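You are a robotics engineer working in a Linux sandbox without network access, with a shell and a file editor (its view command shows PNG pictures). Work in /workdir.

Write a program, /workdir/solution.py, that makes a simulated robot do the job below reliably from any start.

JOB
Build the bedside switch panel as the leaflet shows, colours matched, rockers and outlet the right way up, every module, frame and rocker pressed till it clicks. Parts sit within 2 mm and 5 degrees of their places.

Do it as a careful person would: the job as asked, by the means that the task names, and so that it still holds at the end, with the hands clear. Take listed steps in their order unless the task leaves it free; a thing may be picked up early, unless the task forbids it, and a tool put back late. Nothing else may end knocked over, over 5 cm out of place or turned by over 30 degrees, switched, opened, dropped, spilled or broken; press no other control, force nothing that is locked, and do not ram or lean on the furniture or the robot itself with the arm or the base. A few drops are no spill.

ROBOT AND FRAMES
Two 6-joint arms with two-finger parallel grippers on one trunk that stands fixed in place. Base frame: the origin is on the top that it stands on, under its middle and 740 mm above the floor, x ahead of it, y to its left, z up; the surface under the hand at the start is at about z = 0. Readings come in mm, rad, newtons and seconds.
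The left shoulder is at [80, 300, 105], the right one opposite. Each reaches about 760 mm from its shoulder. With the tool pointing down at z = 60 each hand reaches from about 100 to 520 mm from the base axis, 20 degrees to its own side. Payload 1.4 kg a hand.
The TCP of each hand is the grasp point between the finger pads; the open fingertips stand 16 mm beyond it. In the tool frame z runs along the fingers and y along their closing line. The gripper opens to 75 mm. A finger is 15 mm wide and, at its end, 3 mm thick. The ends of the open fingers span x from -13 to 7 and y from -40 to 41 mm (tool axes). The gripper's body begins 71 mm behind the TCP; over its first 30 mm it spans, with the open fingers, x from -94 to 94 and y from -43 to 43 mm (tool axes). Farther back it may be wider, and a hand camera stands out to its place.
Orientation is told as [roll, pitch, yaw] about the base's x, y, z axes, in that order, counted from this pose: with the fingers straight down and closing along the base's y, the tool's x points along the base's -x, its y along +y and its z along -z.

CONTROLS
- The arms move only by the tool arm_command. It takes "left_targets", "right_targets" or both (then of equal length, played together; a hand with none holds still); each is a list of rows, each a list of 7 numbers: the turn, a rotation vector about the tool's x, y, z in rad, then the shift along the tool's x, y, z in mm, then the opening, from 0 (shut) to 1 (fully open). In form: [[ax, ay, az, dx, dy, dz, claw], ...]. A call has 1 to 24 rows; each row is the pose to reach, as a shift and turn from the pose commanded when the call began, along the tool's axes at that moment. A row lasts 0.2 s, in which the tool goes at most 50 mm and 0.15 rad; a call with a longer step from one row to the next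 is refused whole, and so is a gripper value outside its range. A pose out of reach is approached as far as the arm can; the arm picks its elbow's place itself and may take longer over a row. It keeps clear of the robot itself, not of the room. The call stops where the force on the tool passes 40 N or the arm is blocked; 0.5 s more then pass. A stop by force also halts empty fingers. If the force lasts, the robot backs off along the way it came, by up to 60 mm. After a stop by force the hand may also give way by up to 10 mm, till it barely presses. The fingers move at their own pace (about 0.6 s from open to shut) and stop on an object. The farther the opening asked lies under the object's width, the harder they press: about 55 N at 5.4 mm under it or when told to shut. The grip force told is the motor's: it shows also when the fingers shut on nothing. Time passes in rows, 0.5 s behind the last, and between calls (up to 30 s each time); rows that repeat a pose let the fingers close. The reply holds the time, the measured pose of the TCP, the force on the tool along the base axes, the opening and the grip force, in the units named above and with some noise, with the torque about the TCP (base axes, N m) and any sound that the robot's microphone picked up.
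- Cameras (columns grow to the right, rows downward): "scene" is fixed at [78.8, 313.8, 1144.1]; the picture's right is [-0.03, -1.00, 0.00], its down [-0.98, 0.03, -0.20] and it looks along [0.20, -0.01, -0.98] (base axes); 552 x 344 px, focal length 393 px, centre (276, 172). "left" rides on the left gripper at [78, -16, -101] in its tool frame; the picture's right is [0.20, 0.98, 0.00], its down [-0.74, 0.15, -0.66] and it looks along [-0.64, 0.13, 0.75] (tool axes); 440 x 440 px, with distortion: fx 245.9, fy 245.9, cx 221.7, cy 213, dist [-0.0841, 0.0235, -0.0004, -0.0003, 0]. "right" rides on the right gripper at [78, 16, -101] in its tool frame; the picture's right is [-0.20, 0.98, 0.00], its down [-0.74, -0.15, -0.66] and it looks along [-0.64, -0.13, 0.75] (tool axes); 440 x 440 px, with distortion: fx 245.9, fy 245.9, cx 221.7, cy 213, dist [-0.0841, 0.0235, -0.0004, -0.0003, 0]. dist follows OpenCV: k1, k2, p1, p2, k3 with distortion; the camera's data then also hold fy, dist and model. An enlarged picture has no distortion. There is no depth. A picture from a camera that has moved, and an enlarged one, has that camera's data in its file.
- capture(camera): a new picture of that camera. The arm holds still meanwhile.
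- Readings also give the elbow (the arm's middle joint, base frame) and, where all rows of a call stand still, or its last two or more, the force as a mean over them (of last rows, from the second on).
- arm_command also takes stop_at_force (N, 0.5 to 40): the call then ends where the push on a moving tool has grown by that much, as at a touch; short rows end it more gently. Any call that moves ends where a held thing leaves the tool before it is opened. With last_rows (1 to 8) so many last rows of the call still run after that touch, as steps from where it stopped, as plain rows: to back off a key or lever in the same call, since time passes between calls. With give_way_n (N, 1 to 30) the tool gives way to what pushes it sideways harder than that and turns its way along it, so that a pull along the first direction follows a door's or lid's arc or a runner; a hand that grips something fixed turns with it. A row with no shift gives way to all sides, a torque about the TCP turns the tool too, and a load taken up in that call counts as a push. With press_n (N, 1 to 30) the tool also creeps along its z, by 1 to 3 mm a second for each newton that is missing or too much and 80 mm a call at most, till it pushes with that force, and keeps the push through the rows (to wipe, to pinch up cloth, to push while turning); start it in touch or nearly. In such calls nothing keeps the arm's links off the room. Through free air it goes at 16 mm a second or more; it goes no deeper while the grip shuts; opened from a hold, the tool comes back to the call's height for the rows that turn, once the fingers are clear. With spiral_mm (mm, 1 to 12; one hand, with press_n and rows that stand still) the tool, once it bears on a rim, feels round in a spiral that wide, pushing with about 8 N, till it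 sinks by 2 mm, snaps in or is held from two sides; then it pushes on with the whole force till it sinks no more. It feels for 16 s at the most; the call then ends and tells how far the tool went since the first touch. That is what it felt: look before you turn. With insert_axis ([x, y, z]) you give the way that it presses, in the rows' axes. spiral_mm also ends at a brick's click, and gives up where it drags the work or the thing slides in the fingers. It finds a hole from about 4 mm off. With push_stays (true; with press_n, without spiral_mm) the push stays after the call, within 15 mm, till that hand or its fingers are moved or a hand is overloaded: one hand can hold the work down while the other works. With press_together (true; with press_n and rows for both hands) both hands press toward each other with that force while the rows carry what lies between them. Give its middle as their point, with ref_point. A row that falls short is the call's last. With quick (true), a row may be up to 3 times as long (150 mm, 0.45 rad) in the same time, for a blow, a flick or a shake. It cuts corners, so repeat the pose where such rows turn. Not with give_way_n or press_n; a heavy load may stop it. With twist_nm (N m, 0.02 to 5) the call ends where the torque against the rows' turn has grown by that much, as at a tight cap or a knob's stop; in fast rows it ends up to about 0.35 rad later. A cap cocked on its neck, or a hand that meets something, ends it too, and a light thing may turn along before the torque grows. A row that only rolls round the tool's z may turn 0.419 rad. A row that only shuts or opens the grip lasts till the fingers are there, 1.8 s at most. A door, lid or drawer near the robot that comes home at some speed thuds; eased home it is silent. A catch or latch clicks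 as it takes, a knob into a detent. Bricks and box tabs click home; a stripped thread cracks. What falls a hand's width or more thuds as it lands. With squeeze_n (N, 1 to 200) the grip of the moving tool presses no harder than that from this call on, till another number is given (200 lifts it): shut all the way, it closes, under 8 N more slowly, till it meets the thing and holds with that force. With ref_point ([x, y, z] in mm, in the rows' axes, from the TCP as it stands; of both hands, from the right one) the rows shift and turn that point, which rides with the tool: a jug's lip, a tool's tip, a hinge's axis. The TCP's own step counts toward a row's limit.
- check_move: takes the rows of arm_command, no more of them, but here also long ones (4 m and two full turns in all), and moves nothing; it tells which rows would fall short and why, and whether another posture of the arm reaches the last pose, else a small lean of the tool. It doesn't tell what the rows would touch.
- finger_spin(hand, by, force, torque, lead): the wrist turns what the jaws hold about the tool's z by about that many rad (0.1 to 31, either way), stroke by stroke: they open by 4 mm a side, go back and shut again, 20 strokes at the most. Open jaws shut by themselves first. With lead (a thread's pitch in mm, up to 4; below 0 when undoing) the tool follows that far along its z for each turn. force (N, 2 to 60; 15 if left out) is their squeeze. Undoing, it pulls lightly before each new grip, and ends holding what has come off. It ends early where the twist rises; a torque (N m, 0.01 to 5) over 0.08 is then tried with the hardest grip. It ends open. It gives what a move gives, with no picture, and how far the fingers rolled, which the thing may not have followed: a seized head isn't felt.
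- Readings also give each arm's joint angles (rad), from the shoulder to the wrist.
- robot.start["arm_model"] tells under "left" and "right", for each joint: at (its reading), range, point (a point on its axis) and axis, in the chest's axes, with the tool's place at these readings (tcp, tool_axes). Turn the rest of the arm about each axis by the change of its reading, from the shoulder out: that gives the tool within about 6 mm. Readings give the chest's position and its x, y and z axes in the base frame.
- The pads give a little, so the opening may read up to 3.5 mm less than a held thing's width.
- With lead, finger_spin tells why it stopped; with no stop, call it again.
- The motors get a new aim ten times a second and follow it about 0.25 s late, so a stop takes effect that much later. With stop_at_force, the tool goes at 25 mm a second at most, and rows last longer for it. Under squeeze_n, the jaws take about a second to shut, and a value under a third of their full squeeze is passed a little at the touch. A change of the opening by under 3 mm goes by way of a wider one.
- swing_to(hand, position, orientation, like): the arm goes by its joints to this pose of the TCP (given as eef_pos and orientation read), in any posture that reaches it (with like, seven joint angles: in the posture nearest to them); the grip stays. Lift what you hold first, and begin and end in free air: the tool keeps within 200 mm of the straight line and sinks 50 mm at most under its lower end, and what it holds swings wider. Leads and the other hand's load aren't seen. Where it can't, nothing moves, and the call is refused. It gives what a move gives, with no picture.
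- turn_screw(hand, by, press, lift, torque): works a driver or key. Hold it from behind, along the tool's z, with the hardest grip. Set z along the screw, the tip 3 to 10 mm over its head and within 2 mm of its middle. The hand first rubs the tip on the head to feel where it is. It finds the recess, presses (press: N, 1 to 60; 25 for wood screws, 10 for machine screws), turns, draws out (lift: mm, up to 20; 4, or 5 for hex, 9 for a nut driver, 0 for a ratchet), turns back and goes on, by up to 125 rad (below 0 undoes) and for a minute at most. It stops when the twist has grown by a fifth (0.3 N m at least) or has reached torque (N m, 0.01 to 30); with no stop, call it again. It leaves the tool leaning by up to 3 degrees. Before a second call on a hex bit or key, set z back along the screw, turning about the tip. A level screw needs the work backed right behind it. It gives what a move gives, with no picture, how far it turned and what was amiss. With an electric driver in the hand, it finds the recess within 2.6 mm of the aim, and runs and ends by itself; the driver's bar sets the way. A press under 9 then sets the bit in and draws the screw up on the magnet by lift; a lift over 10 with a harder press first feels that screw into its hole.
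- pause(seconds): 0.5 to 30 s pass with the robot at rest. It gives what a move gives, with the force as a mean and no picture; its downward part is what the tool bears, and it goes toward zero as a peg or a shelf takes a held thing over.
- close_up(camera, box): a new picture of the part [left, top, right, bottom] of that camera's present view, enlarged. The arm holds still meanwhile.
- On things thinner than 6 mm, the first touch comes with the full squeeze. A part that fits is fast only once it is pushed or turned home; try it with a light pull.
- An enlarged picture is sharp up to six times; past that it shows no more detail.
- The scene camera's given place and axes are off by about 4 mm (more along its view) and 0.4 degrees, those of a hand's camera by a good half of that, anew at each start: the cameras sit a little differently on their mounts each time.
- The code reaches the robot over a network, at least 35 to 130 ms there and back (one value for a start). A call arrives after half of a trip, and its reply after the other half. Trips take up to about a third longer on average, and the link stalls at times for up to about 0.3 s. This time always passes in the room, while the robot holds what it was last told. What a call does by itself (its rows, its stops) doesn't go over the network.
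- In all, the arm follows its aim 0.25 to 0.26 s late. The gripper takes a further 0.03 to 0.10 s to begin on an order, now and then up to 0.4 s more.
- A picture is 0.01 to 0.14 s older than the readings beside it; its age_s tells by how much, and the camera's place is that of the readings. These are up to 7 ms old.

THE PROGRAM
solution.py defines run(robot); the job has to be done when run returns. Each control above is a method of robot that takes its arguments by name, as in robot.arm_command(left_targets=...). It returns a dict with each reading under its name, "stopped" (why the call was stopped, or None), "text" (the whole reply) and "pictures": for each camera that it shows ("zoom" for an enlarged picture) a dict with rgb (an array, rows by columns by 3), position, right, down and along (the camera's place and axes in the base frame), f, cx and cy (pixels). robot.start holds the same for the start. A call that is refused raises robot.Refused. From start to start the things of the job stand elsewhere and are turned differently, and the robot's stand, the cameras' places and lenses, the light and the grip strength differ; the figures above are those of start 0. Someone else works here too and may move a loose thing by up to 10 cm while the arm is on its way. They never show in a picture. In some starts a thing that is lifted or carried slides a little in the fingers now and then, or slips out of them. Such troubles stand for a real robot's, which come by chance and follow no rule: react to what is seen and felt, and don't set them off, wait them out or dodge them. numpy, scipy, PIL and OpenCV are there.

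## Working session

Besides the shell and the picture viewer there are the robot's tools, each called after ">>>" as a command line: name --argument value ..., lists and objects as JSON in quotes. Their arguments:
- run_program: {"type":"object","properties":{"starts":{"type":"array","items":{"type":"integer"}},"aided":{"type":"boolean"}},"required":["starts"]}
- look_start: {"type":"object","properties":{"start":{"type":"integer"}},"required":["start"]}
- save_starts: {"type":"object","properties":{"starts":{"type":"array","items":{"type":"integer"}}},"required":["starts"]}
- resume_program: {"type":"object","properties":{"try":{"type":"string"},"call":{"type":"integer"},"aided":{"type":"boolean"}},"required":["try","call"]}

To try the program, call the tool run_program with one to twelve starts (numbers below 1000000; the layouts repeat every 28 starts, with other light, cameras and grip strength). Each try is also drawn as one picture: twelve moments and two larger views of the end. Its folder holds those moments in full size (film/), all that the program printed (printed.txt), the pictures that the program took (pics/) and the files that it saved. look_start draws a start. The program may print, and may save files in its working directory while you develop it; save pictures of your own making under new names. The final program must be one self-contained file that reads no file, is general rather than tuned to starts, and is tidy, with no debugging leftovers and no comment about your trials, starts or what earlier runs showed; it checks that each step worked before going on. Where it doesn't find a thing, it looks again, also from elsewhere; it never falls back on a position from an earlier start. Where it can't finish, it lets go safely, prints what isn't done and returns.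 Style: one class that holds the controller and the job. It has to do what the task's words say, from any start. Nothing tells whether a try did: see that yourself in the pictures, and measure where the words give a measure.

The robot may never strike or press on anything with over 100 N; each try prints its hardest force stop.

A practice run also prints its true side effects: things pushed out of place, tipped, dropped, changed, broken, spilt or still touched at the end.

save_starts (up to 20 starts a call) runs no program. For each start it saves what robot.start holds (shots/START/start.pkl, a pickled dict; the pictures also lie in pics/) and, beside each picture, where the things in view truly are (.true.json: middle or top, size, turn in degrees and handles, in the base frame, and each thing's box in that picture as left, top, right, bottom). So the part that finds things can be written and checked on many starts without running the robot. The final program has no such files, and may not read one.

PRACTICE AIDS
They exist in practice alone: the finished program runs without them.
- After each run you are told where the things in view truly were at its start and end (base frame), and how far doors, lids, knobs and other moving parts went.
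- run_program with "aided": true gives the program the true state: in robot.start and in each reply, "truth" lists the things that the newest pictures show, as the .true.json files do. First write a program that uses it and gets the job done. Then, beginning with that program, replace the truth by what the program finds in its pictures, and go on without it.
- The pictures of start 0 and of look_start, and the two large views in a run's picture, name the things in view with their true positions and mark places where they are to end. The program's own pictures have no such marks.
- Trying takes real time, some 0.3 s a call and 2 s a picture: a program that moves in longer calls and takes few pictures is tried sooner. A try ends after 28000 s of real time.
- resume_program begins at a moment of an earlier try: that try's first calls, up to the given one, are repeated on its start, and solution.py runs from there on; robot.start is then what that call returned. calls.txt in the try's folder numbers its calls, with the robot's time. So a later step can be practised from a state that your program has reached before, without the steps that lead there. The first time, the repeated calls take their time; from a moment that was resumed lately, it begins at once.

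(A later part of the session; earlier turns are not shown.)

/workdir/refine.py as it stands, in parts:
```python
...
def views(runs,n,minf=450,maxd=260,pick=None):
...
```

```bash
cd /workdir && cat tail.py around.sh lg.sh dev.py; ls; nproc
```

```text
# ---- development logging (not part of the final program)
import pickle, time, traceback, os, sys
np.set_printoptions(precision=2, suppress=True, linewidth=200)
NAMES={'red switch module':'red module','green switch module':'green module','blue switch module':'blue module','yellow switch module':'yellow module','grey switch module':'grey module','outlet module':'outlet','do-not-disturb rocker':'red rocker','make-up-room rocker':'green rocker','bed lamp rocker':'blue rocker','desk lamp rocker':'yellow rocker','master rocker':'grey rocker','switch box':'box'}
class Dev: f=None; b=None; truth={}; frames=[]; views=[]; calls=0; t=0; fits=[]; depth=0; t0=time.time()
def log(*a):
    Dev.f.write('%4d %5.0f '%(Dev.calls,Dev.t)+'  '*Dev.depth+' '.join(str(x) for x in a)+'\n'); Dev.f.flush()
def note_truth(r):
    if r.get('truth'):
        fr=[t for t in r['truth'] if t['name']=='cover frame']
        Dev.frames=fr or Dev.frames
        for t in r['truth']:
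            if t['name'] in NAMES: Dev.truth[NAMES[t['name']]]=t
def vs_truth(name,T):
    if T is None: return 'None'
    t=Dev.truth.get(name)
    if name.startswith('frame') and Dev.frames: t=min(Dev.frames,key=lambda t:norm(np.array(t['centre'][:2])-T[:2,3]))
    s='(%.0f %.0f %.0f %.0fdeg up %.2f)'%(*T[:3,3],np.degrees(yaw_of(T)),T[2,2])
    T=T@pose(place=(0,0,6 if name.startswith('frame') else 5 if 'rocker' in name else 18))
    if t:
        m=90 if name.startswith('frame') else 180 if 'module' in name else 360
        s+=' err %.1f %.1f %.1fdeg foot %.0f tilt %s'%(*(T[:2,3]-t['centre'][:2]),(np.degrees(yaw_of(T))-t['yaw']+m/2)%m-m/2,t['foot_top_z'][0],t['tilt'])
    return s
class Spy:
    def __init__(s,r): s.r=r; s.start=r.start; s.Refused=r.Refused; note_truth(r.start)
    def __getattr__(s,n):
        def call(**k):
            Dev.calls+=1
            try: r=getattr(s.r,n)(**k)
            except s.Refused as e: log('REFUSED',n,e); raise
            Dev.t=r.get('t',Dev.t); note_truth(r)
            odd={a:b for a,b in r.items() if not a.startswith(('left_','right_','chest')) and 'joints allow' not in a and 'of its own' not in a and a not in ('t','text','pictures','truth','taken','head pan, tilt','stops so far') and b is not None and not (n=='check_move' and 'short' not in r['text'])}
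            if odd: log('!',n,str(odd)[:400])
            return r
        return call
_fit,_likeness=fit,likeness
def fit(view,model,guess,cov,others=(),**k):
    r=_fit(view,model,guess,cov,others,**k); g=gap(guess,r.T)
    log('fit v%d n%d score %.2f len %.0f step'%(getattr(view,'no',-1),len(model.points),r.score,r.length),g[:3].round(1),np.degrees(g[3:]).round(1))
    if hasattr(view,'no'): Dev.views[view.no]['fits'].append(dict(T=r.T,guess=guess,cov=cov,n=len(model.points),score=r.score,pixels=getattr(r,'pixels',[]),found=getattr(r,'found',[]),covariance=r.covariance,tool=view.tool,eye=view.T.copy()))
    return r
def likeness(view,part,T):
    r=_likeness(view,part,T); log('likeness',part.name,'%.2f'%r); return r
def brief(x):
    if isinstance(x,np.ndarray): return '(%.0f %.0f %.0f)'%tuple(x[:3,3]) if x.shape==(4,4) else str(x.round(2))
    if isinstance(x,Record): return getattr(x,'name','v%s'%getattr(x,'no',''))
    return str(x) if isinstance(x,(str,int,float,bool,type(None))) else '.'
def wrap(name,after=None,enter=True):
    f=getattr(PanelBuilder,name,None)
    if f is None: return
    def g(self,*a,**k):
        if enter: log(name,*map(brief,a)); Dev.depth+=1
        try: r=f(self,*a,**k)
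        except Exception as e:
            if enter: log('raised',repr(e)[:200])
            raise
        finally:
            if enter: Dev.depth-=1
        if after: after(self,r,*a,**k)
        return r
    setattr(PanelBuilder,name,g)
def a_look(b,v,hand,*a,**k):
    v.no=len(Dev.views); arm=b.arms[hand]
    Dev.views.append(dict(no=v.no,call=Dev.calls,hand=hand,q=b.posture(hand),w=b.width(hand),rgb=v.rgb.astype(np.uint8),f=v.f,centre=v.centre,k=v.k,T=v.T.copy(),mount=v.mount.copy(),tool=v.tool,fits=[],truth=dict(Dev.truth),frames=list(Dev.frames),state=b.state.copy(),doubt=b.doubt.copy(),load=arm.load and arm.load.name,held=getattr(arm,'held',None),seated=[p.name for p in b.parts if p.seated]))
    d=Dev.views[-1]; cv2.imwrite('view%03d.png'%v.no,d.pop('rgb')[...,::-1])
    log('look v%d'%v.no,hand,'f %.0f'%v.f)
def a_settle(b,r,hand,T,*a,**k):
    g=gap(T,b.tool(hand)); log('settled miss',g[:3].round(1),np.degrees(g[3:]).round(1))
def a_stroke(b,r,hand,T,h,f,p,*a,**k):
    g=gap(T,b.tool(hand)); log('stroke to h %.1f F %.1f: at'%(np.ravel(h)[-1],np.ravel(f)[-1]),g[:3].round(1),np.degrees(g[3:]).round(1),'force',b.reply[hand+'_contact_force'],'w',b.width(hand))
def a_load(b,r,hand,*a,**k):
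    arm=b.arms[hand]; g=gap(inv(arm.load.tried[-1].grasp.T),arm.held); log('held off',g[:3].round(1),np.degrees(g[3:]).round(1))
wrap('look',a_look,False); wrap('settle',a_settle,False); wrap('stroke',a_stroke,False); wrap('sight_load',a_load,False)
wrap('learn',lambda b,r,*a:log('box',vs_truth('box',b.box),'errs',np.degrees(b.state[ERRORS[b.active]][:8]).round(1),b.state[ERRORS[b.active]][8:].round()),False)
wrap('recognise',lambda b,r,v,p,*a,**k:log('recognise',p.name,r and '%.2f'%r.merit,vs_truth(p.name,r and r.seen)),False)
wrap('note',lambda b,r,s:log('note',s.part.name,'%.2f'%s.merit,vs_truth(s.part.name,s.part.pose)),False)
wrap('measure_mount',lambda b,r,h:log('mount',b.arms[h].shift),False)
wrap('grip',lambda b,r,h,o:log('grip',o,'->',b.width(h)),False)
wrap('travel',lambda b,r,h,q,*a,**k:log('travelled',h,q.round(2),b.tool(h)[:3,3].round()),False)
wrap('best_way',lambda b,r,ways,T,bl,*a:a or r and log('way',r.hand,'z',r.grip[:3,2],'y',r.grip[:3,1],'at',r.grip[:3,3].round(),'open',r.opening,'effort %.1f rest %.1f'%(r.effort,r.rest)),False)
for n in ('survey','take','put_down','insert','press','line_up','finish','lose','resync','inspect','search','hunt','deliver','approach','free_spot','scan'): wrap(n)
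_run=run
def run(robot):
    Dev.f=open('dev.txt','w')
    try: _run(Spy(robot))
    except Exception: log(traceback.format_exc()); print(traceback.format_exc()[-600:])
    finally:
        log('real time %.0f cpu %.0f'%(time.time()-Dev.t0,time.process_time())); pickle.dump(Dev.views,open('views.pkl','wb'))
#!/bin/bash
# around.sh run pattern before after [nth]
d=$(ls -d runs/$1* | tail -1); grep -Ev "${X:-likeness}" $d/dev.txt > /tmp/x.txt; n=$(grep -n "$2" /tmp/x.txt | sed -n "${5:-1}p" | cut -d: -f1); sed -n "$((n-$3)),$((n+$4))p" /tmp/x.txt | cut -c1-${W:-150}
#!/bin/bash
# lg.sh run [from] [count] [exclude regex]
d=$(ls -d runs/$1* | tail -1); grep -Ev "${4:-likeness}" $d/dev.txt | tail -n +${2:-1} | head -${3:-100} | cut -c1-${W:-170}
"""offline helpers"""
import pickle,json,glob,os,time,sys
from core import *
np.set_printoptions(precision=2,suppress=True,linewidth=170)
NAMES={'red switch module':'red module','green switch module':'green module','blue switch module':'blue module','yellow switch module':'yellow module','grey switch module':'grey module','outlet module':'outlet','do-not-disturb rocker':'red rocker','make-up-room rocker':'green rocker','bed lamp rocker':'blue rocker','desk lamp rocker':'yellow rocker','master rocker':'grey rocker','switch box':'box'}
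def layout(s):
    seen=[]
    for f in glob.glob(f'shots/{s%28}/pics/*.true.json'): seen+=json.load(open(f))['things']
    if os.path.exists('extra.json'): seen+=json.load(open('extra.json')).get(str(s%28),[])
    out={}; fr=set()
    for t in seen:
        T=flat(*t['centre'][:2],np.radians(t['yaw']))
        if t['name']=='cover frame': fr.add((t['centre'][1],t['centre'][0],t['yaw']))
        elif t['name'] in NAMES: out[NAMES[t['name']]]=T
    for k,(y,x,a) in enumerate(sorted(fr,reverse=True)): out[f'frame {k+1}']=flat(x,y,np.radians(a))
    return out
def overlay(view,fits,s=1.5,text=''):
    im=cv2.resize(view.rgb[...,::-1].astype(np.uint8),None,fx=s,fy=s,interpolation=cv2.INTER_CUBIC)
    for r in fits:
        for p,f in zip(getattr(r,'pixels',[]),getattr(r,'found',[])):
            cv2.circle(im,tuple(int(x) for x in (p+.5)*s*4),3,(0,255,0) if f>.3 else (0,0,255),-1,cv2.LINE_AA,2)
    for i,l in enumerate(text.split('\n')): cv2.putText(im,l,(3,14+14*i),0,.45,(0,255,255),1)
    return im
def load_views(run):
    d=sorted(glob.glob(f'runs/{run}*'))[-1]; V=pickle.load(open(d+'/views.pkl','rb'))
    for v in V:
        if 'rgb' not in v: v['rgb']=cv2.imread(d+'/view%03d.png'%v['no'])[...,::-1]
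    return V
def as_view(d):
    rgb=d['rgb'].astype(np.float32)
    v=Record(T=d['T'],f=d['f'],centre=d['centre'],k=d['k'],rgb=rgb,image=cv2.GaussianBlur(rgb,(0,0),0.7),size=np.array(rgb.shape[1::-1]),hand=d['hand'],mount=d['mount'],tool=d['tool'])
    v.hand_shape=shape(hand_solids(d['w'])); v.fingers=[(v.hand_shape,v.tool)]; v.hidden=hidden_by(Record(**{**vars(v),'T':v.mount}),hand_solids(d['w']))
    return v
a.py
around.sh
build.sh
cal.py
core.py
crop.py
dev.py
dims.py
drop.py
exp0.py
extra.json
h1.py
h2.py
harvest.py
lg.sh
lib0.py
mk.sh
mont.py
o1.py
o2.py
o3.npy
o3.py
o4.py
old
pics
pr.sh
refine.py
runs
shots
solution.py
src
start0
stats.py
sv.py
t1.py
t2.py
t3.py
t4.py
t5.py
t6.py
tail.py
tools.py
v
vis0.py
x1.py
x2.py
x3.py
2
```

```bash
cd /workdir && ls runs | grep 026; ls runs/026*56*/ | head -20; X='likeness|fit v' W=190 ./around.sh '026*56' 'green rocker' 0 5 1; grep -n "insert\|press \|snap\|pop" runs/026*56*/dev.txt | tail -50 | cut -c1-150
```

```text
026_start56
026_start57
026_start58
026_start59
026_start60
026_start61
026_start62
026_start63
026_start64
026_start65
026_start66
026_start67
calls.txt
dev.txt
film
film.png
pics
printed.txt
solution.py
view000.png
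view001.png
view002.png
view003.png
view004.png
view005.png
view006.png
view007.png
view008.png
view009.png
view010.png
view011.png
view012.png
  15    29     recognise green rocker None None
  15    29     recognise green rocker None None
  15    29     recognise grey rocker None None
  15    29     recognise frame 1 1.97 (441 126 1 -5deg up 1.00) err -5.4 -6.8 -2.2deg foot 0 tilt 0
  15    29     recognise frame 1 2.19 (419 378 0 83deg up 1.00) err 3.5 -7.3 -2.2deg foot 0 tilt 0
  15    29     recognise frame 1 2.13 (481 509 -1 11deg up 1.00) err 7.2 -9.9 -1.1deg foot 0 tilt 0
393:  51   102   insert left (-140 0 28)
409:  59   125     ! arm_command {'heard': 'snap'}
439:  72   152   insert left (-118 0 28)
504: 101   249     ! arm_command {'heard': 'snap'}
532: 113   271   insert left (-54 0 28)
566: 131   330     ! arm_command {'heard': 'snap'}
594: 143   352   insert left (-32 0 28)
628: 160   406     ! arm_command {'heard': 'snap'}
655: 173   433   insert left (43 0 28)
671: 182   462     ! arm_command {'heard': 'snap'}
700: 195   488   insert left (129 0 28)
722: 207   528     ! arm_command {'heard': 'snap'}
749: 221   561   insert left (-129 0 52)
767: 230   586 press frame 1 22
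770: 233   596   ! arm_command {'heard': 'snap'}
795: 243   614   insert left (-43 0 52)
831: 254   646 press frame 2 22
834: 257   656   ! arm_command {'heard': 'snap'}
859: 268   678   insert left (43 0 52)
882: 276   706     ! arm_command {'heard': 'snap'}
886: 278   709 press frame 3 22
913: 291   738   insert left (129 0 52)
959: 306   791 press frame 4 22
962: 309   800   ! arm_command {'heard': 'snap'}
994: 319   818   insert left (-140 0 60)
1039: 336   871 press red rocker 22
1042: 339   881   ! arm_command {'heard': 'snap'}
1105: 366   940   insert left (-118 0 60)
1123: 375   963 press green rocker 22
1128: 379   975 press green rocker 30
1146: 381   976 press green rocker 30
1151: 385   988 press green rocker 30
1169: 387   988 press green rocker 30
1174: 391  1001 press green rocker 30
1192: 393  1001 press green rocker 30
1197: 397  1013 press green rocker 30
1271: 424  1067   insert left (-54 0 60)
1299: 434  1090 press blue rocker 22
1302: 437  1100   ! arm_command {'heard': 'snap'}
1330: 448  1122   insert left (-32 0 60)
1352: 456  1141 press yellow rocker 22
1357: 460  1153 press yellow rocker 30
1403: 472  1178   insert left (-32 0 60)
1441: 487  1222 press yellow rocker 30
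1444: 490  1232   ! arm_command {'heard': 'snap'}
1508: 525  1318   insert left (43 0 60)
1544: 536  1349 press grey rocker 22
1547: 539  1359   ! arm_command {'heard': 'snap'}
```

```bash
cd /workdir && sed -n 1105,1215p runs/026*56*/dev.txt | grep -v "likeness" | cut -c1-170
```

```text
 366   940   insert left (-118 0 60)
 368   944     travelled left [ 0.86 -0.11  0.42 -0.37  0.    0.78] [236. 440. 105.]
 369   944     look v86 left f 385
 369   944     fit v86 n420 score 0.52 len 239 step [-0.1  1.5 -1.7] [0.9 0.2 0. ]
 369   944     fit v86 n420 score 0.55 len 238 step [-0.1  3.1 -3.8] [ 2.4 -0.8 -0.6]
 369   944     held off [-1.  -0.2 -0. ] [-0.1 -0.6 -0.1]
 369   944     fit v86 n21158 score 0.60 len 1102 step [ 0.8 -0.1 -0.1] [ 0.3  0.  -0.2]
 369   944     box (251 320 0 -84deg up 1.00) err 0.6 -0.7 0.3deg foot 0 tilt 0 errs [ 0.5 -0.   0.1  3.7 -0.5  1.5  0.1  0.3] [16. -1. -5.]
 369   944     line_up left (-118 0 60) (251 321 -0)
 371   956       settled miss [ 0.5 -0.   0.3] [0.  0.2 0.1]
 372   956       look v87 left f 388
 372   956       fit v87 n420 score 0.54 len 223 step [-0.5  1.6 -1.3] [1.1 0.1 0.1]
 372   956       fit v87 n420 score 0.56 len 224 step [-0.6  2.3 -2.1] [1.9 0.2 0.2]
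 372   956       held off [-1.2  0.1 -0.5] [ 0.  -0.8 -0.2]
 372   956       fit v87 n21158 score 0.51 len 1036 step [-0.6 -0.1  0.3] [-0.   0.3  0. ]
 373   960     stroke to h 3.0 F 3.0: at [-2.2  0.4  1.1] [0.2 0.2 0.3] force [0.6, -0.4, 1.9] w 43.5
 374   962     grip 52.0 -> 51.4
 375   963     stroke to h 18.0 F 0.0: at [-0.6 -0.5 17.5] [-0.   0.1  0.2] force [-0.6, 0.6, 0.0] w 51.4
 375   963 press green rocker 22
 375   963   approach green rocker (250 320 0)
 377   970   settled miss [ 0.1 -0.3 -0.4] [-0.1 -0.1  0.2]
 378   973   stroke to h 0.0 F 22.0: at [-2.6  2.7 -0.5] [0.7 0.8 0. ] force [0.0, 0.6, 21.3] w 21.5
 379   975   stroke to h 16.0 F 0.0: at [ 0.4  1.6 14.9] [-0.1  0.3 -0.1] force [0.8, -1.5, 0.0] w 21.5
 379   975 press green rocker 30
 379   975   approach green rocker (251 320 0)
 380   976   inspect left green rocker
 381   976     look v88 left f 433
 381   976     fit v88 n21158 score 0.50 len 1255 step [-0.2  0.2  0.1] [ 0.2  0.2 -0. ]
 381   976     box (251 320 0 -84deg up 1.00) err 0.7 -0.7 0.3deg foot 0 tilt 0 errs [ 0.5 -0.   0.1  3.7 -0.6  1.5  0.1  0.3] [16. -1. -5.]
 381   976     fit v88 n420 score 0.58 len 189 step [-1.5 -1.6  2.3] [-3.7  2.   0.4]
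 381   976     fit v88 n420 score 0.52 len 171 step [0.1 0.  0.4] [-1.2  0.6 -0.8]
 381   976     recognise green rocker 1.81 (237 436 63 -84deg up 1.00) err 0.6 0.1 -0.1deg foot 63 tilt 3
 381   976 press green rocker 30
 381   976   approach green rocker (250 321 0)
 383   982   settled miss [ 0.5  0.2 -0.3] [ 0.1 -0.  -0. ]
 384   986   stroke to h 0.0 F 30.0: at [-2.9  0.3 -4.2] [ 0.2  1.1 -0.1] force [-0.2, 0.8, 26.2] w 21.5
 385   988   stroke to h 16.0 F 0.0: at [-0.6 -0.1 14.8] [-0.1 -0.  -0.1] force [0.2, 0.4, -0.8] w 21.5
 385   988 press green rocker 30
 385   988   approach green rocker (251 320 0)
 386   988   inspect left green rocker
 387   988     look v89 left f 433
 387   988     fit v89 n21158 score 0.49 len 1112 step [-0.4  0.4 -0.2] [ 0.2  0.1 -0.1]
 387   988     box (251 320 0 -84deg up 1.00) err 0.6 -0.6 0.2deg foot 0 tilt 0 errs [ 0.5 -0.   0.1  3.7 -0.6  1.5  0.1  0.3] [16. -1. -5.]
 387   988     fit v89 n420 score 0.57 len 188 step [-1.4 -1.8  2.2] [-4.3  1.7  0.2]
 387   988     fit v89 n420 score 0.56 len 168 step [0.1 0.1 0.5] [-1.1  0.5 -0.7]
 387   988     recognise green rocker 1.89 (236 436 63 -84deg up 1.00) err 0.5 0.2 -0.3deg foot 63 tilt 2
 387   988 press green rocker 30
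 387   988   approach green rocker (250 321 -0)
 389   996   settled miss [ 1.   0.6 -0. ] [ 0.1 -0.2 -0.1]
 390   999   stroke to h 0.0 F 30.0: at [-3.8  0.3 -4. ] [ 0.1  1.2 -0.2] force [0.7, 0.8, 27.7] w 21.5
 391  1001   stroke to h 16.0 F 0.0: at [ 0.6  0.1 15. ] [ 0.  -0.1 -0. ] force [0.7, -0.4, -0.5] w 21.5
 391  1001 press green rocker 30
 391  1001   approach green rocker (251 320 0)
 392  1001   inspect left green rocker
 393  1001     look v90 left f 435
 393  1001     fit v90 n21158 score 0.48 len 1086 step [-0.3 -0.4  0.2] [ 0.1  0.2 -0.1]
 393  1001     box (251 320 0 -84deg up 1.00) err 0.6 -1.0 0.2deg foot 0 tilt 0 errs [ 0.5  0.   0.1  3.7 -0.6  1.5  0.2  0.3] [16. -1. -5.]
 393  1001     fit v90 n420 score 0.55 len 199 step [-1.3 -2.   2.1] [-3.5  1.5  0.4]
 393  1001     fit v90 n420 score 0.53 len 198 step [0.1 0.1 0.2] [-1.1  0.3 -0.5]
 393  1001     recognise green rocker 1.85 (237 435 63 -84deg up 1.00) err 0.9 -0.7 0.0deg foot 64 tilt 1
 393  1001 press green rocker 30
 393  1001   approach green rocker (250 320 0)
 395  1008   settled miss [-0.   0.5  0.1] [ 0.1 -0.2 -0.1]
 396  1011   stroke to h 0.0 F 30.0: at [-3.5  1.  -4.1] [-0.   1.2 -0.1] force [0.0, 0.0, 25.9] w 21.5
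 397  1013   stroke to h 16.0 F 0.0: at [-0.4 -0.7 13.5] [-0.  -0.1 -0.2] force [-1.2, 0.6, -1.4] w 21.5
 397  1013 press green rocker 30
 397  1013   approach green rocker (251 320 0)
 398  1014   inspect left green rocker
 399  1014     look v91 left f 433
 399  1014     fit v91 n21158 score 0.51 len 1104 step [-0.4  0.   0.1] [ 0.1  0.2 -0. ]
 399  1014     box (251 320 0 -84deg up 1.00) err 0.6 -1.1 0.2deg foot 0 tilt 0 errs [ 0.5  0.   0.1  3.7 -0.6  1.5  0.2  0.3] [16. -1. -5.]
 399  1014     fit v91 n420 score 0.60 len 190 step [-0.4  0.  -0.7] [-1.3  0.1  2.3]
 399  1014     fit v91 n420 score 0.60 len 190 step [-0.   0.1 -0.1] [-0.5  0.1 -0.1]
 399  1014     recognise green rocker 2.01 (237 437 59 -82deg up 1.00) err 0.4 -0.9 0.4deg foot 61 tilt 0
 399  1014 take blue rocker
```

```bash
cd /workdir && for s in 60 65 66; do echo == $s; n=$(grep -n "insert.*(43 0 60)" runs/026*$s*/dev.txt | tail -1 | cut -d: -f1); tail -n +$n runs/026*$s*/dev.txt | grep -v "likeness\|fit v\|look v" | head -36 | cut -c1-170; done
```

```text
== 60
 483  1212   insert left (43 0 60)
 485  1218     travelled left [-0.31 -0.11  0.45 -0.34 -0.04 -1.21] [288. 261.  99.]
 486  1218     held off [-0.1  0.4 -0.6] [-0.9  2.8  0.3]
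 486  1218     box (288 304 0 -90deg up 1.00) err 0.9 -0.4 0.2deg foot 0 tilt 0 errs [ 0.2 -0.5 -0.2  0.8 -0.6 -3.2  0.1  0.3] [ 3. -3. -4.]
 486  1218     line_up left (43 0 60) (288 303 0)
 488  1229       settled miss [-0.4  0.7  0.2] [ 0.   0.  -0.1]
 489  1229       held off [-0.   0.7 -0.6] [-0.8  2.8  0.1]
 491  1241       settled miss [ 0.3 -0.1  0.3] [-0.1  0.1  0.3]
 492  1241       held off [ 0.2  1.  -0.9] [-0.9  2.9  0.1]
 493  1244     stroke to h 0.0 F 3.0: at [ 0.1 -0.1  0.3] [-0.  -0.   0.1] force [-0.6, -0.2, 2.9] w 43.4
 494  1246     grip 51.9 -> 51.7
 495  1248     stroke to h 18.0 F 0.0: at [ 0.3 -0.5 16.2] [0.  0.2 0. ] force [0.1, -0.2, -0.4] w 51.7
 495  1248 press grey rocker 22
 495  1248   approach grey rocker (288 303 0)
 497  1254   settled miss [ 0.3 -0.1  0.2] [ 0.  -0.1  0. ]
 498  1258   ! arm_command {'heard': 'snap, pop'}
 498  1258   stroke to h 0.0 F 22.0: at [-1.8 -3.  -2.5] [-0.9  0.7  0.3] force [-1.0, 0.3, 17.9] w 22.2
 499  1260   stroke to h 16.0 F 0.0: at [ 1.  -0.3 14.6] [-0.1  0.2  0.3] force [-0.5, -0.1, 0.2] w 22.6
 499  1260 press grey rocker 30
 499  1260   approach grey rocker (288 304 0)
 500  1261   inspect left grey rocker
 501  1261     box (288 304 0 -90deg up 1.00) err 0.9 0.0 0.2deg foot 0 tilt 0 errs [ 0.2 -0.5 -0.2  0.8 -0.6 -3.2  0.1  0.3] [ 3. -3. -4.]
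 501  1261     recognise grey rocker 2.15 (288 262 60 -90deg up 1.00) err 1.0 0.7 0.1deg foot 60 tilt 0
 501  1261 press grey rocker 30
 501  1261   approach grey rocker (288 304 0)
 503  1268   settled miss [ 0.1 -0.2  0.8] [-0.2  0.1  0.1]
 504  1271   stroke to h 0.0 F 30.0: at [-5.5 -2.6 -6.5] [-0.9  1.8  0.3] force [-0.5, -0.9, 24.7] w 22.3
 505  1273   stroke to h 16.0 F 0.0: at [ 0.7 -0.6 14.6] [-0.1  0.3  0.1] force [-0.5, -1.6, 0.2] w 22.5
 505  1273 press grey rocker 30
 505  1273   approach grey rocker (288 304 0)
 506  1274   inspect left grey rocker
 507  1274     box (288 304 0 -90deg up 1.00) err 0.9 -0.4 0.1deg foot 0 tilt 0 errs [ 0.2 -0.5 -0.2  0.8 -0.6 -3.2  0.1  0.3] [ 3. -3. -4.]
 507  1274     recognise grey rocker 2.17 (288 262 60 -90deg up 1.00) err 1.0 -0.4 0.2deg foot 60 tilt 0
 507  1274 press grey rocker 30
 507  1274   approach grey rocker (288 303 0)
 509  1281   settled miss [ 0.9 -0.3  0.8] [-0.  -0.2  0.2]
== 65
 479  1194   insert left (43 0 60)
 481  1200     travelled left [-0.12 -0.15  0.46 -0.24 -0.23 -1.57] [277. 275. 104.]
 482  1200     held off [ 2.7 -0.2  1.4] [-0.3  3.6 -1. ]
 482  1200     box (283 316 0 -99deg up 1.00) err 0.8 -0.8 0.1deg foot 0 tilt 0 errs [-0.1 -0.3  0.1 -2.7 -0.2 -2.6  0.1  0.3] [-11.  -2.  -1.]
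 482  1200     line_up left (43 0 60) (283 316 -0)
 484  1211       settled miss [-0.5 -0.1 -0.1] [0.  0.1 0.2]
 485  1211       held off [ 1.9 -0.1  2.1] [ 0.   3.  -0.6]
 486  1217       settled miss [-0.  -0.  -0.1] [-0.1  0.1  0.1]
 487  1217       held off [ 2.  -0.2  1.9] [-0.1  3.1 -0.6]
 488  1221     stroke to h 0.0 F 3.0: at [0.1 0.2 0.3] [ 0.  -0.1 -0. ] force [-0.1, 0.2, 3.5] w 43.0
 489  1222     grip 51.5 -> 50.8
 490  1224     stroke to h 18.0 F 0.0: at [ 0.3 -0.6 17.4] [-0.1  0.1 -0.2] force [1.7, 0.6, 0.5] w 50.8
 490  1224 press grey rocker 22
 490  1224   approach grey rocker (283 316 -0)
 492  1230   settled miss [ 0.2 -0.2  0.3] [-0.1  0.  -0.1]
 493  1234   ! arm_command {'heard': 'snap, pop'}
 493  1234   stroke to h 0.0 F 22.0: at [-1.1 -2.5 -2.1] [-0.9  0.5  0.1] force [-1.6, 0.0, 20.1] w 21.9
 494  1236   stroke to h 16.0 F 0.0: at [-0.5 -0.6 14.2] [0.  0.4 0.1] force [0.1, 0.5, -0.2] w 22.2
 494  1236 press grey rocker 30
 494  1236   approach grey rocker (283 316 0)
 495  1237   inspect left grey rocker
 496  1237     box (283 316 0 -99deg up 1.00) err 0.8 -0.8 0.0deg foot 0 tilt 0 errs [-0.1 -0.3  0.1 -2.7 -0.2 -2.6  0.1  0.3] [-11.  -2.  -1.]
 496  1237     recognise grey rocker 2.13 (276 275 60 -99deg up 1.00) err 0.0 1.2 0.2deg foot 60 tilt 0
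 496  1237 press grey rocker 30
 496  1237   approach grey rocker (283 317 -0)
 498  1244   settled miss [ 0.1 -0.1  0.4] [-0.1  0.   0.1]
 499  1247   stroke to h 0.0 F 30.0: at [-3.9 -2.4 -5.4] [-0.8  1.4  0.1] force [-1.7, 0.8, 25.2] w 22.0
 500  1249   stroke to h 16.0 F 0.0: at [-0.9 -0.5 14.2] [-0.1  0.2 -0.2] force [-1.1, -0.6, -0.5] w 22.3
 500  1249 press grey rocker 30
 500  1249   approach grey rocker (283 316 0)
 501  1250   inspect left grey rocker
 502  1250     box (283 316 0 -99deg up 1.00) err 0.8 -0.8 -0.1deg foot 0 tilt 0 errs [-0.1 -0.3  0.1 -2.7 -0.2 -2.6  0.1  0.3] [-11.  -2.  -1.]
 502  1250     recognise grey rocker 2.13 (276 274 59 -99deg up 1.00) err 0.4 -0.6 -0.0deg foot 60 tilt 0
 502  1250 press grey rocker 30
 502  1250   approach grey rocker (283 316 -0)
 504  1257   settled miss [0.2 0.2 0.1] [-0.1 -0.   0.1]
== 66
 558  1415   insert right (43 0 60)
 560  1421     travelled right [ 1.    0.67 -0.59 -0.12 -0.18 -0.97] [270.  73. 102.]
 561  1421     held off [-1.5  0.6  2.2] [ 0.5  1.9 -0.1]
 561  1421     box (272 117 0 -88deg up 1.00) err 2.6 0.2 0.6deg foot 0 tilt 0 errs [-0.1  0.3 -0.2 -5.4  0.7  0.4  0.1  0.3] [-24.  -2.  -0.]
 561  1421     line_up right (43 0 60) (272 117 -0)
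 563  1432       settled miss [-0.1  1.3 -0.7] [-0.1  0.   0.1]
 564  1432       held off [-1.6  0.2  2.1] [ 0.5  1.5 -0.2]
 566  1444       settled miss [-0.2 -0.4  0.1] [-0.  -0.1  0.1]
 567  1444       held off [-1.8  0.6  2.7] [ 0.4  1.8 -0.3]
 569  1455       settled miss [-0.9 -0.1 -1.4] [-0.1 -0.1 -0.1]
 570  1455       held off [-1.9  0.4  2.8] [ 0.1  1.5 -0.6]
 572  1466       settled miss [-0.7 -0.7 -1.8] [-0.2 -0.   0.1]
 573  1466       held off [-2.   0.2  2.4] [ 0.5  1.7 -0.4]
 575  1478       settled miss [-0.8 -0.4  1. ] [ 0.1  0.2 -0.1]
 576  1478       held off [-1.9  0.3  2.6] [ 0.3  1.8 -0.6]
 577  1482     ! arm_command {'heard': 'snap, pop'}
 577  1482     stroke to h 0.0 F 3.0: at [ 0.6  0.5 -1.3] [-0.1 -0.2  0.1] force [-0.8, -1.4, 4.1] w 43.2
 578  1483     grip 51.7 -> 51.2
 579  1485     stroke to h 18.0 F 0.0: at [ 0.3 -0.2 17.3] [-0.2  0.1  0.1] force [-0.6, -0.2, 0.0] w 51.1
 579  1485 press grey rocker 22
 579  1485   approach grey rocker (272 116 -0)
 581  1491   settled miss [-0.   0.4 -0.9] [-0.  0. -0.]
 582  1495   stroke to h 0.0 F 22.0: at [ 0.2 -1.6 -4.5] [-1.1 -0.3  0.1] force [0.0, 0.5, 20.1] w 22.5
 583  1497   stroke to h 16.0 F 0.0: at [-0.7 -0.8 15. ] [-0.2  0.  -0.1] force [-0.6, -0.8, -0.5] w 22.5
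 583  1497 press grey rocker 30
 583  1497   approach grey rocker (272 117 0)
 584  1498   inspect right grey rocker
 585  1498     box (271 117 0 -88deg up 1.00) err 2.3 0.1 0.7deg foot 0 tilt 0 errs [-0.1  0.3 -0.2 -5.4  0.7  0.4  0.1  0.4] [-24.  -2.  -0.]
 585  1498     recognise grey rocker 2.15 (273 74 58 -89deg up 1.00) err 2.9 0.0 0.5deg foot 60 tilt 0
 585  1498 press grey rocker 30
 585  1498   approach grey rocker (271 117 -0)
 587  1505   settled miss [ 0.1  0.8 -0.6] [-0.1  0.  -0.1]
 588  1508   stroke to h 0.0 F 30.0: at [-0.3 -3.3 -8.9] [-2.2 -0.1 -0. ] force [-2.8, -2.4, 26.2] w 22.5
 589  1510   stroke to h 16.0 F 0.0: at [ 0.4  1.  17.1] [ 0.  -0.2 -0.1] force [-0.7, -2.0, -0.8] w 22.5
 589  1510 press grey rocker 30
 589  1510   approach grey rocker (271 117 0)
```

```bash
cd /workdir && cat > a.py <<'E'
import pickle,glob
for s in (56,57,60,65,66):
    V=pickle.load(open(glob.glob(f'runs/026_start{s}')[0]+'/views.pkl','rb'))
    v=V[-1]; print(s)
    for k,t in v['truth'].items():
        if 'grey' in k or 'green' in k or k=='outlet': print('  ',k,{a:b for a,b in t.items() if a not in('name','box','size')})
    print('  ',[(t['centre'],t['foot_top_z']) for t in v['frames']])
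E
python3 a.py; cat runs/026_start60/printed.txt | tail -20; tail -5 runs/026_start60/calls.txt
```

```text
56
   green module {'centre': [237.0, 438.0, 46.0], 'yaw': -84.0, 'tilt': 0, 'foot_top_z': [28.0, 64.0]}
   green rocker {'centre': [237.0, 438.0, 66.0], 'yaw': -82.0, 'tilt': 0, 'foot_top_z': [61.0, 71.0]}
   grey module {'centre': [255.0, 278.0, 46.0], 'yaw': 96.0, 'tilt': 0, 'foot_top_z': [28.0, 64.0]}
   grey rocker {'centre': [255.0, 278.0, 75.0], 'yaw': -84.0, 'tilt': 4, 'foot_top_z': [69.0, 82.0]}
   outlet {'centre': [265.0, 193.0, 46.0], 'yaw': -84.0, 'tilt': 0, 'foot_top_z': [28.0, 65.0]}
   [([236.0, 449.0, 58.0], [52.0, 64.0]), ([245.0, 364.0, 58.0], [52.0, 64.0]), ([255.0, 278.0, 58.0], [52.0, 64.0]), ([265.0, 193.0, 58.0], [52.0, 64.0])]
57
   green module {'centre': [278.0, 418.0, 46.0], 'yaw': -97.0, 'tilt': 0, 'foot_top_z': [28.0, 64.0]}
   green rocker {'centre': [278.0, 418.0, 65.0], 'yaw': -97.0, 'tilt': 0, 'foot_top_z': [60.0, 70.0]}
   grey module {'centre': [259.0, 258.0, 46.0], 'yaw': 83.0, 'tilt': 0, 'foot_top_z': [28.0, 64.0]}
   grey rocker {'centre': [259.0, 259.0, 75.0], 'yaw': -97.0, 'tilt': 4, 'foot_top_z': [68.0, 81.0]}
   outlet {'centre': [249.0, 173.0, 46.0], 'yaw': -97.0, 'tilt': 0, 'foot_top_z': [28.0, 65.0]}
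   [([280.0, 429.0, 58.0], [52.0, 64.0]), ([270.0, 344.0, 58.0], [52.0, 64.0]), ([259.0, 258.0, 58.0], [52.0, 64.0]), ([249.0, 173.0, 58.0], [52.0, 64.0])]
60
   green module {'centre': [286.0, 422.0, 46.0], 'yaw': -89.0, 'tilt': 0, 'foot_top_z': [28.0, 64.0]}
   green rocker {'centre': [286.0, 422.0, 65.0], 'yaw': -90.0, 'tilt': 0, 'foot_top_z': [60.0, 70.0]}
   grey module {'centre': [288.0, 262.0, 46.0], 'yaw': 90.0, 'tilt': 0, 'foot_top_z': [28.0, 64.0]}
   grey rocker {'centre': [288.0, 262.0, 65.0], 'yaw': -90.0, 'tilt': 0, 'foot_top_z': [60.0, 70.0]}
   outlet {'centre': [288.0, 175.0, 46.0], 'yaw': -90.0, 'tilt': 0, 'foot_top_z': [28.0, 65.0]}
   [([287.0, 433.0, 58.0], [52.0, 64.0]), ([287.0, 347.0, 58.0], [52.0, 64.0]), ([287.0, 261.0, 58.0], [52.0, 64.0]), ([288.0, 175.0, 58.0], [52.0, 64.0])]
65
   green module {'centre': [300.0, 433.0, 46.0], 'yaw': 81.0, 'tilt': 0, 'foot_top_z': [28.0, 64.0]}
   green rocker {'centre': [300.0, 433.0, 65.0], 'yaw': -99.0, 'tilt': 0, 'foot_top_z': [60.0, 70.0]}
   grey module {'centre': [276.0, 275.0, 46.0], 'yaw': 81.0, 'tilt': 0, 'foot_top_z': [28.0, 64.0]}
   grey rocker {'centre': [276.0, 275.0, 65.0], 'yaw': -99.0, 'tilt': 0, 'foot_top_z': [60.0, 70.0]}
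   outlet {'centre': [263.0, 190.0, 46.0], 'yaw': -99.0, 'tilt': 0, 'foot_top_z': [28.0, 65.0]}
   [([302.0, 445.0, 58.0], [52.0, 64.0]), ([289.0, 360.0, 58.0], [52.0, 64.0]), ([276.0, 275.0, 58.0], [52.0, 64.0]), ([263.0, 190.0, 58.0], [52.0, 64.0])]
66
   green module {'centre': [267.0, 235.0, 46.0], 'yaw': 91.0, 'tilt': 0, 'foot_top_z': [28.0, 64.0]}
   green rocker {'centre': [267.0, 235.0, 65.0], 'yaw': -89.0, 'tilt': 0, 'foot_top_z': [60.0, 70.0]}
   grey module {'centre': [270.0, 74.0, 46.0], 'yaw': 91.0, 'tilt': 0, 'foot_top_z': [28.0, 64.0]}
   grey rocker {'centre': [270.0, 74.0, 65.0], 'yaw': -89.0, 'tilt': 0, 'foot_top_z': [60.0, 70.0]}
   outlet {'centre': [272.0, -12.0, 46.0], 'yaw': -89.0, 'tilt': 0, 'foot_top_z': [28.0, 65.0]}
   [([266.0, 246.0, 58.0], [52.0, 64.0]), ([268.0, 160.0, 58.0], [52.0, 64.0]), ([270.0, 74.0, 58.0], [52.0, 64.0]), ([272.0, -12.0, 58.0], [52.0, 64.0])]
The panel is built.
547 1358.6 s arm_command
548 1360.7 s arm_command
549 1361.1 s check_move
550 1361.9 s arm_command
551 1367.1 s arm_command
```

```bash
cd /workdir && grep -H "pop" runs/02[0-6]*/dev.txt | cut -c1-140
```

```text
runs/022_start36/dev.txt: 266   789   ! arm_command {'heard': 'pop'}
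runs/022_start36/dev.txt: 391  1159   ! arm_command {'heard': 'pop'}
runs/023_start37/dev.txt: 535  1423   ! arm_command {'heard': 'snap, pop'}
runs/023_start50/dev.txt: 574  1614   ! arm_command {'heard': 'snap, pop'}
runs/025_start40/dev.txt: 576  1481   ! arm_command {'heard': 'snap, pop'}
runs/025_start43/dev.txt: 409   959     ! arm_command {'heard': 'pop'}
runs/025_start47/dev.txt: 842  2021   ! arm_command {'heard': 'snap, pop'}
runs/026_start58/dev.txt: 216   510     ! arm_command {'heard': 'pop'}
runs/026_start60/dev.txt: 498  1258   ! arm_command {'heard': 'snap, pop'}
runs/026_start65/dev.txt: 493  1234   ! arm_command {'heard': 'snap, pop'}
runs/026_start66/dev.txt: 577  1482     ! arm_command {'heard': 'snap, pop'}
```

```bash
cd /workdir && for r in 022_start36 023_start37 023_start50 025_start40 025_start43 025_start47 026_start58; do echo == $r; grep -Ev "likeness|fit v|look v" runs/$r/dev.txt | grep -B5 -A4 "pop" | cut -c1-150; done
```

```text
== 022_start36
 261   770   line_up right (43 0 52) (286 13 0)
 263   782     settled miss [-0.   0.1 -0. ] [ 0.  -0.   0.1]
 264   782     held off [-0.6  0.9  0.1] [-0.2 -0.3  0.1]
 265   787   ! arm_command {'heard': 'snap'}
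 265   787   stroke to h 2.0 F 3.0: at [-0.2  0.5  0.6] [0.1 0.2 0. ] force [0.6, 1.1, 1.8] w 17.9
 266   789   ! arm_command {'heard': 'pop'}
 266   789   stroke to h 0.6 F 1.0: at [-0.3  0.4  1.1] [ 0.2 -0.1  0. ] force [0.3, 0.5, 1.8] w 17.9
 267   790   grip 26.0 -> 25.6
 268   792   stroke to h 18.0 F 0.0: at [ 1.1  1.3 17.8] [ 0.2 -0.   0. ] force [-0.1, -0.1, -0.2] w 25.6
 268   792 take frame 4
--
 386  1142     held off [-1.  -0.1  0.4] [ 0.6  1.5 -0.5]
 388  1154     settled miss [-0.2 -0.2  0.4] [-0.2  0.  -0. ]
 389  1154     held off [-0.7 -0.2 -0.1] [ 0.6  1.5 -0.5]
 390  1157   ! arm_command {'heard': 'snap'}
 390  1157   stroke to h -1.0 F 3.0: at [-0.6 -0.8 -1.6] [-0.3 -0.  -0.2] force [0.1, -0.3, 3.2] w 43.3
 391  1159   ! arm_command {'heard': 'pop'}
 391  1159   stroke to h 0.0 F 1.0: at [ 0.  -0.1 -0.8] [-0.3 -0.1 -0.1] force [-0.6, 0.5, 0.8] w 43.3
 392  1161   grip 51 -> 51.3
 393  1162   stroke to h 18.0 F 0.0: at [ 0.5 -0.1 15.5] [-0.1 -0.  -0.1] force [-0.8, -0.6, 0.6] w 51.3
 393  1162 take yellow rocker
== 023_start37
 531  1412     grip 51.9 -> 51.6
 532  1413     stroke to h 18.0 F 0.0: at [ 0.1 -0.6 16.2] [-0.2  0.   0. ] force [-0.5, 0.1, -0.1] w 51.3
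 532  1413 press grey rocker 22
 532  1413   approach grey rocker (283 316 -1)
 534  1420   settled miss [-0.  -0.5 -0.5] [-0.2  0.  -0. ]
 535  1423   ! arm_command {'heard': 'snap, pop'}
 535  1423   stroke to h 0.0 F 22.0: at [-0.7 -2.  -2.4] [-0.7  0.6  0.1] force [-1.6, -1.1, 20.3] w 22.3
 536  1425   stroke to h 16.0 F 0.0: at [ 0.2 -0.5 15.5] [-0.1 -0.2 -0. ] force [0.4, -0.1, -1.5] w 22.2
 536  1425 press grey rocker 30
 536  1425   approach grey rocker (283 317 0)
== 023_start50
 570  1603     grip 51.7 -> 51.2
 571  1604     stroke to h 18.0 F 0.0: at [-0.5 -0.4 15.6] [-0.2  0.1  0. ] force [-0.3, -0.1, -0.2] w 51.2
 571  1604 press grey rocker 22
 571  1604   approach grey rocker (292 11 0)
 573  1611   settled miss [ 0.2  0.8 -0.8] [ 0.3 -0.  -0.1]
 574  1614   ! arm_command {'heard': 'snap, pop'}
 574  1614   stroke to h 0.0 F 22.0: at [-0.8  1.5 -3.3] [-0.   0.6 -0.1] force [-0.1, 1.2, 20.4] w 22.3
 575  1616   stroke to h 16.0 F 0.0: at [-0.1  0.5 15.1] [-0.1  0.1 -0.1] force [-0.3, -1.9, -1.6] w 22.3
 575  1616 press grey rocker 30
 575  1616   approach grey rocker (292 11 0)
== 025_start40
 572  1469     grip 51.6 -> 51.2
 573  1471     stroke to h 18.0 F 0.0: at [ 0.8  0.2 17.4] [0.2 0.1 0.1] force [-0.4, -1.3, -0.3] w 51.2
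 573  1471 press grey rocker 22
 573  1471   approach grey rocker (299 109 0)
 575  1478   settled miss [1.  0.3 0.1] [ 0.1 -0.1  0.1]
 576  1481   ! arm_command {'heard': 'snap, pop'}
 576  1481   stroke to h 0.0 F 22.0: at [ 0.7 -0.9 -3.3] [-0.8 -0.1  0. ] force [0.1, -0.1, 20.5] w 21.8
 577  1483   stroke to h 16.0 F 0.0: at [ 0.6  0.7 15.9] [-0.  -0.4  0.1] force [-0.7, -1.2, -0.5] w 21.9
 577  1483 press grey rocker 30
 577  1483   approach grey rocker (300 109 0)
== 025_start43
 404   940       held off [ 0.5 -0.1  1.1] [ 0.   0.  -0.1]
 406   951       settled miss [ 0.3  0.2 -0.3] [-0.   0.4  0. ]
 407   951       held off [ 0.7 -0.7  1.2] [ 0.1  0.1 -0.3]
 408   957     ! arm_command {'heard': 'snap'}
 408   957     stroke to h 2.0 F 3.0: at [-0.2  0.   0.7] [-0.1  0.5 -0.1] force [-1.0, 0.9, 0.5] w 17.7
 409   959     ! arm_command {'heard': 'pop'}
 409   959     grip 26.2 -> 25.8
 410   960     stroke to h 18.0 F 0.0: at [-0.   0.5 16.9] [ 0.   0.2 -0.2] force [-0.8, -0.2, -0.4] w 25.8
 410   960 press frame 2 22
 410   960   approach frame 2 (273 314 -0)
== 025_start47
 838  2010     grip 51.9 -> 51.6
 839  2012     stroke to h 18.0 F 0.0: at [-1.5  0.4 17.6] [-0.   0.1  0.1] force [0.7, -1.1, 0.3] w 51.5
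 839  2012 press grey rocker 30
 839  2012   approach grey rocker (298 16 -0)
 841  2018   settled miss [-0.6  1.   0.3] [-0.  -0.2 -0. ]
 842  2021   ! arm_command {'heard': 'snap, pop'}
 842  2021   stroke to h 0.0 F 30.0: at [-2.2  1.5 -4.5] [ 0.2  0.6 -0.2] force [-2.3, -1.0, 27.2] w 22.3
 843  2023   stroke to h 16.0 F 0.0: at [-1.  -0.2 14.5] [-0.1 -0.  -0.1] force [-1.3, 0.6, -0.5] w 22.6
 843  2023 press grey rocker 30
 843  2023   approach grey rocker (298 16 0)
== 026_start58
 212   500       settled miss [-0.4  0.2 -0.2] [0.  0.1 0.1]
 213   500       held off [-3.1 -0.5 -0.8] [ 0.3 -0.5 -0.4]
 214   504     stroke to h 18.0 F 3.0: at [ 0.2  0.6 16.9] [0.1 0.1 0.3] force [1.3, -0.7, 0.1] w 43.9
 215   508     ! arm_command {'heard': 'snap'}
 215   508     stroke to h 0.0 F 24.0: at [-3.7  1.5 -4.8] [0.6 1.3 0. ] force [1.4, -3.3, 21.5] w 43.9
 216   510     ! arm_command {'heard': 'pop'}
 216   510     stroke to h 0.0 F 1.0: at [ 0.9 -0.5  0.7] [ 0.  -0.2  0.1] force [0.0, -0.2, 0.3] w 43.9
 217   511     grip 52.4 -> 52.8
 218   513     stroke to h 18.0 F 0.0: at [ 1.3 -0.2 17. ] [-0.  -0.2 -0.1] force [-0.6, -0.3, 0.2] w 52.8
 218   513 press outlet 22
```

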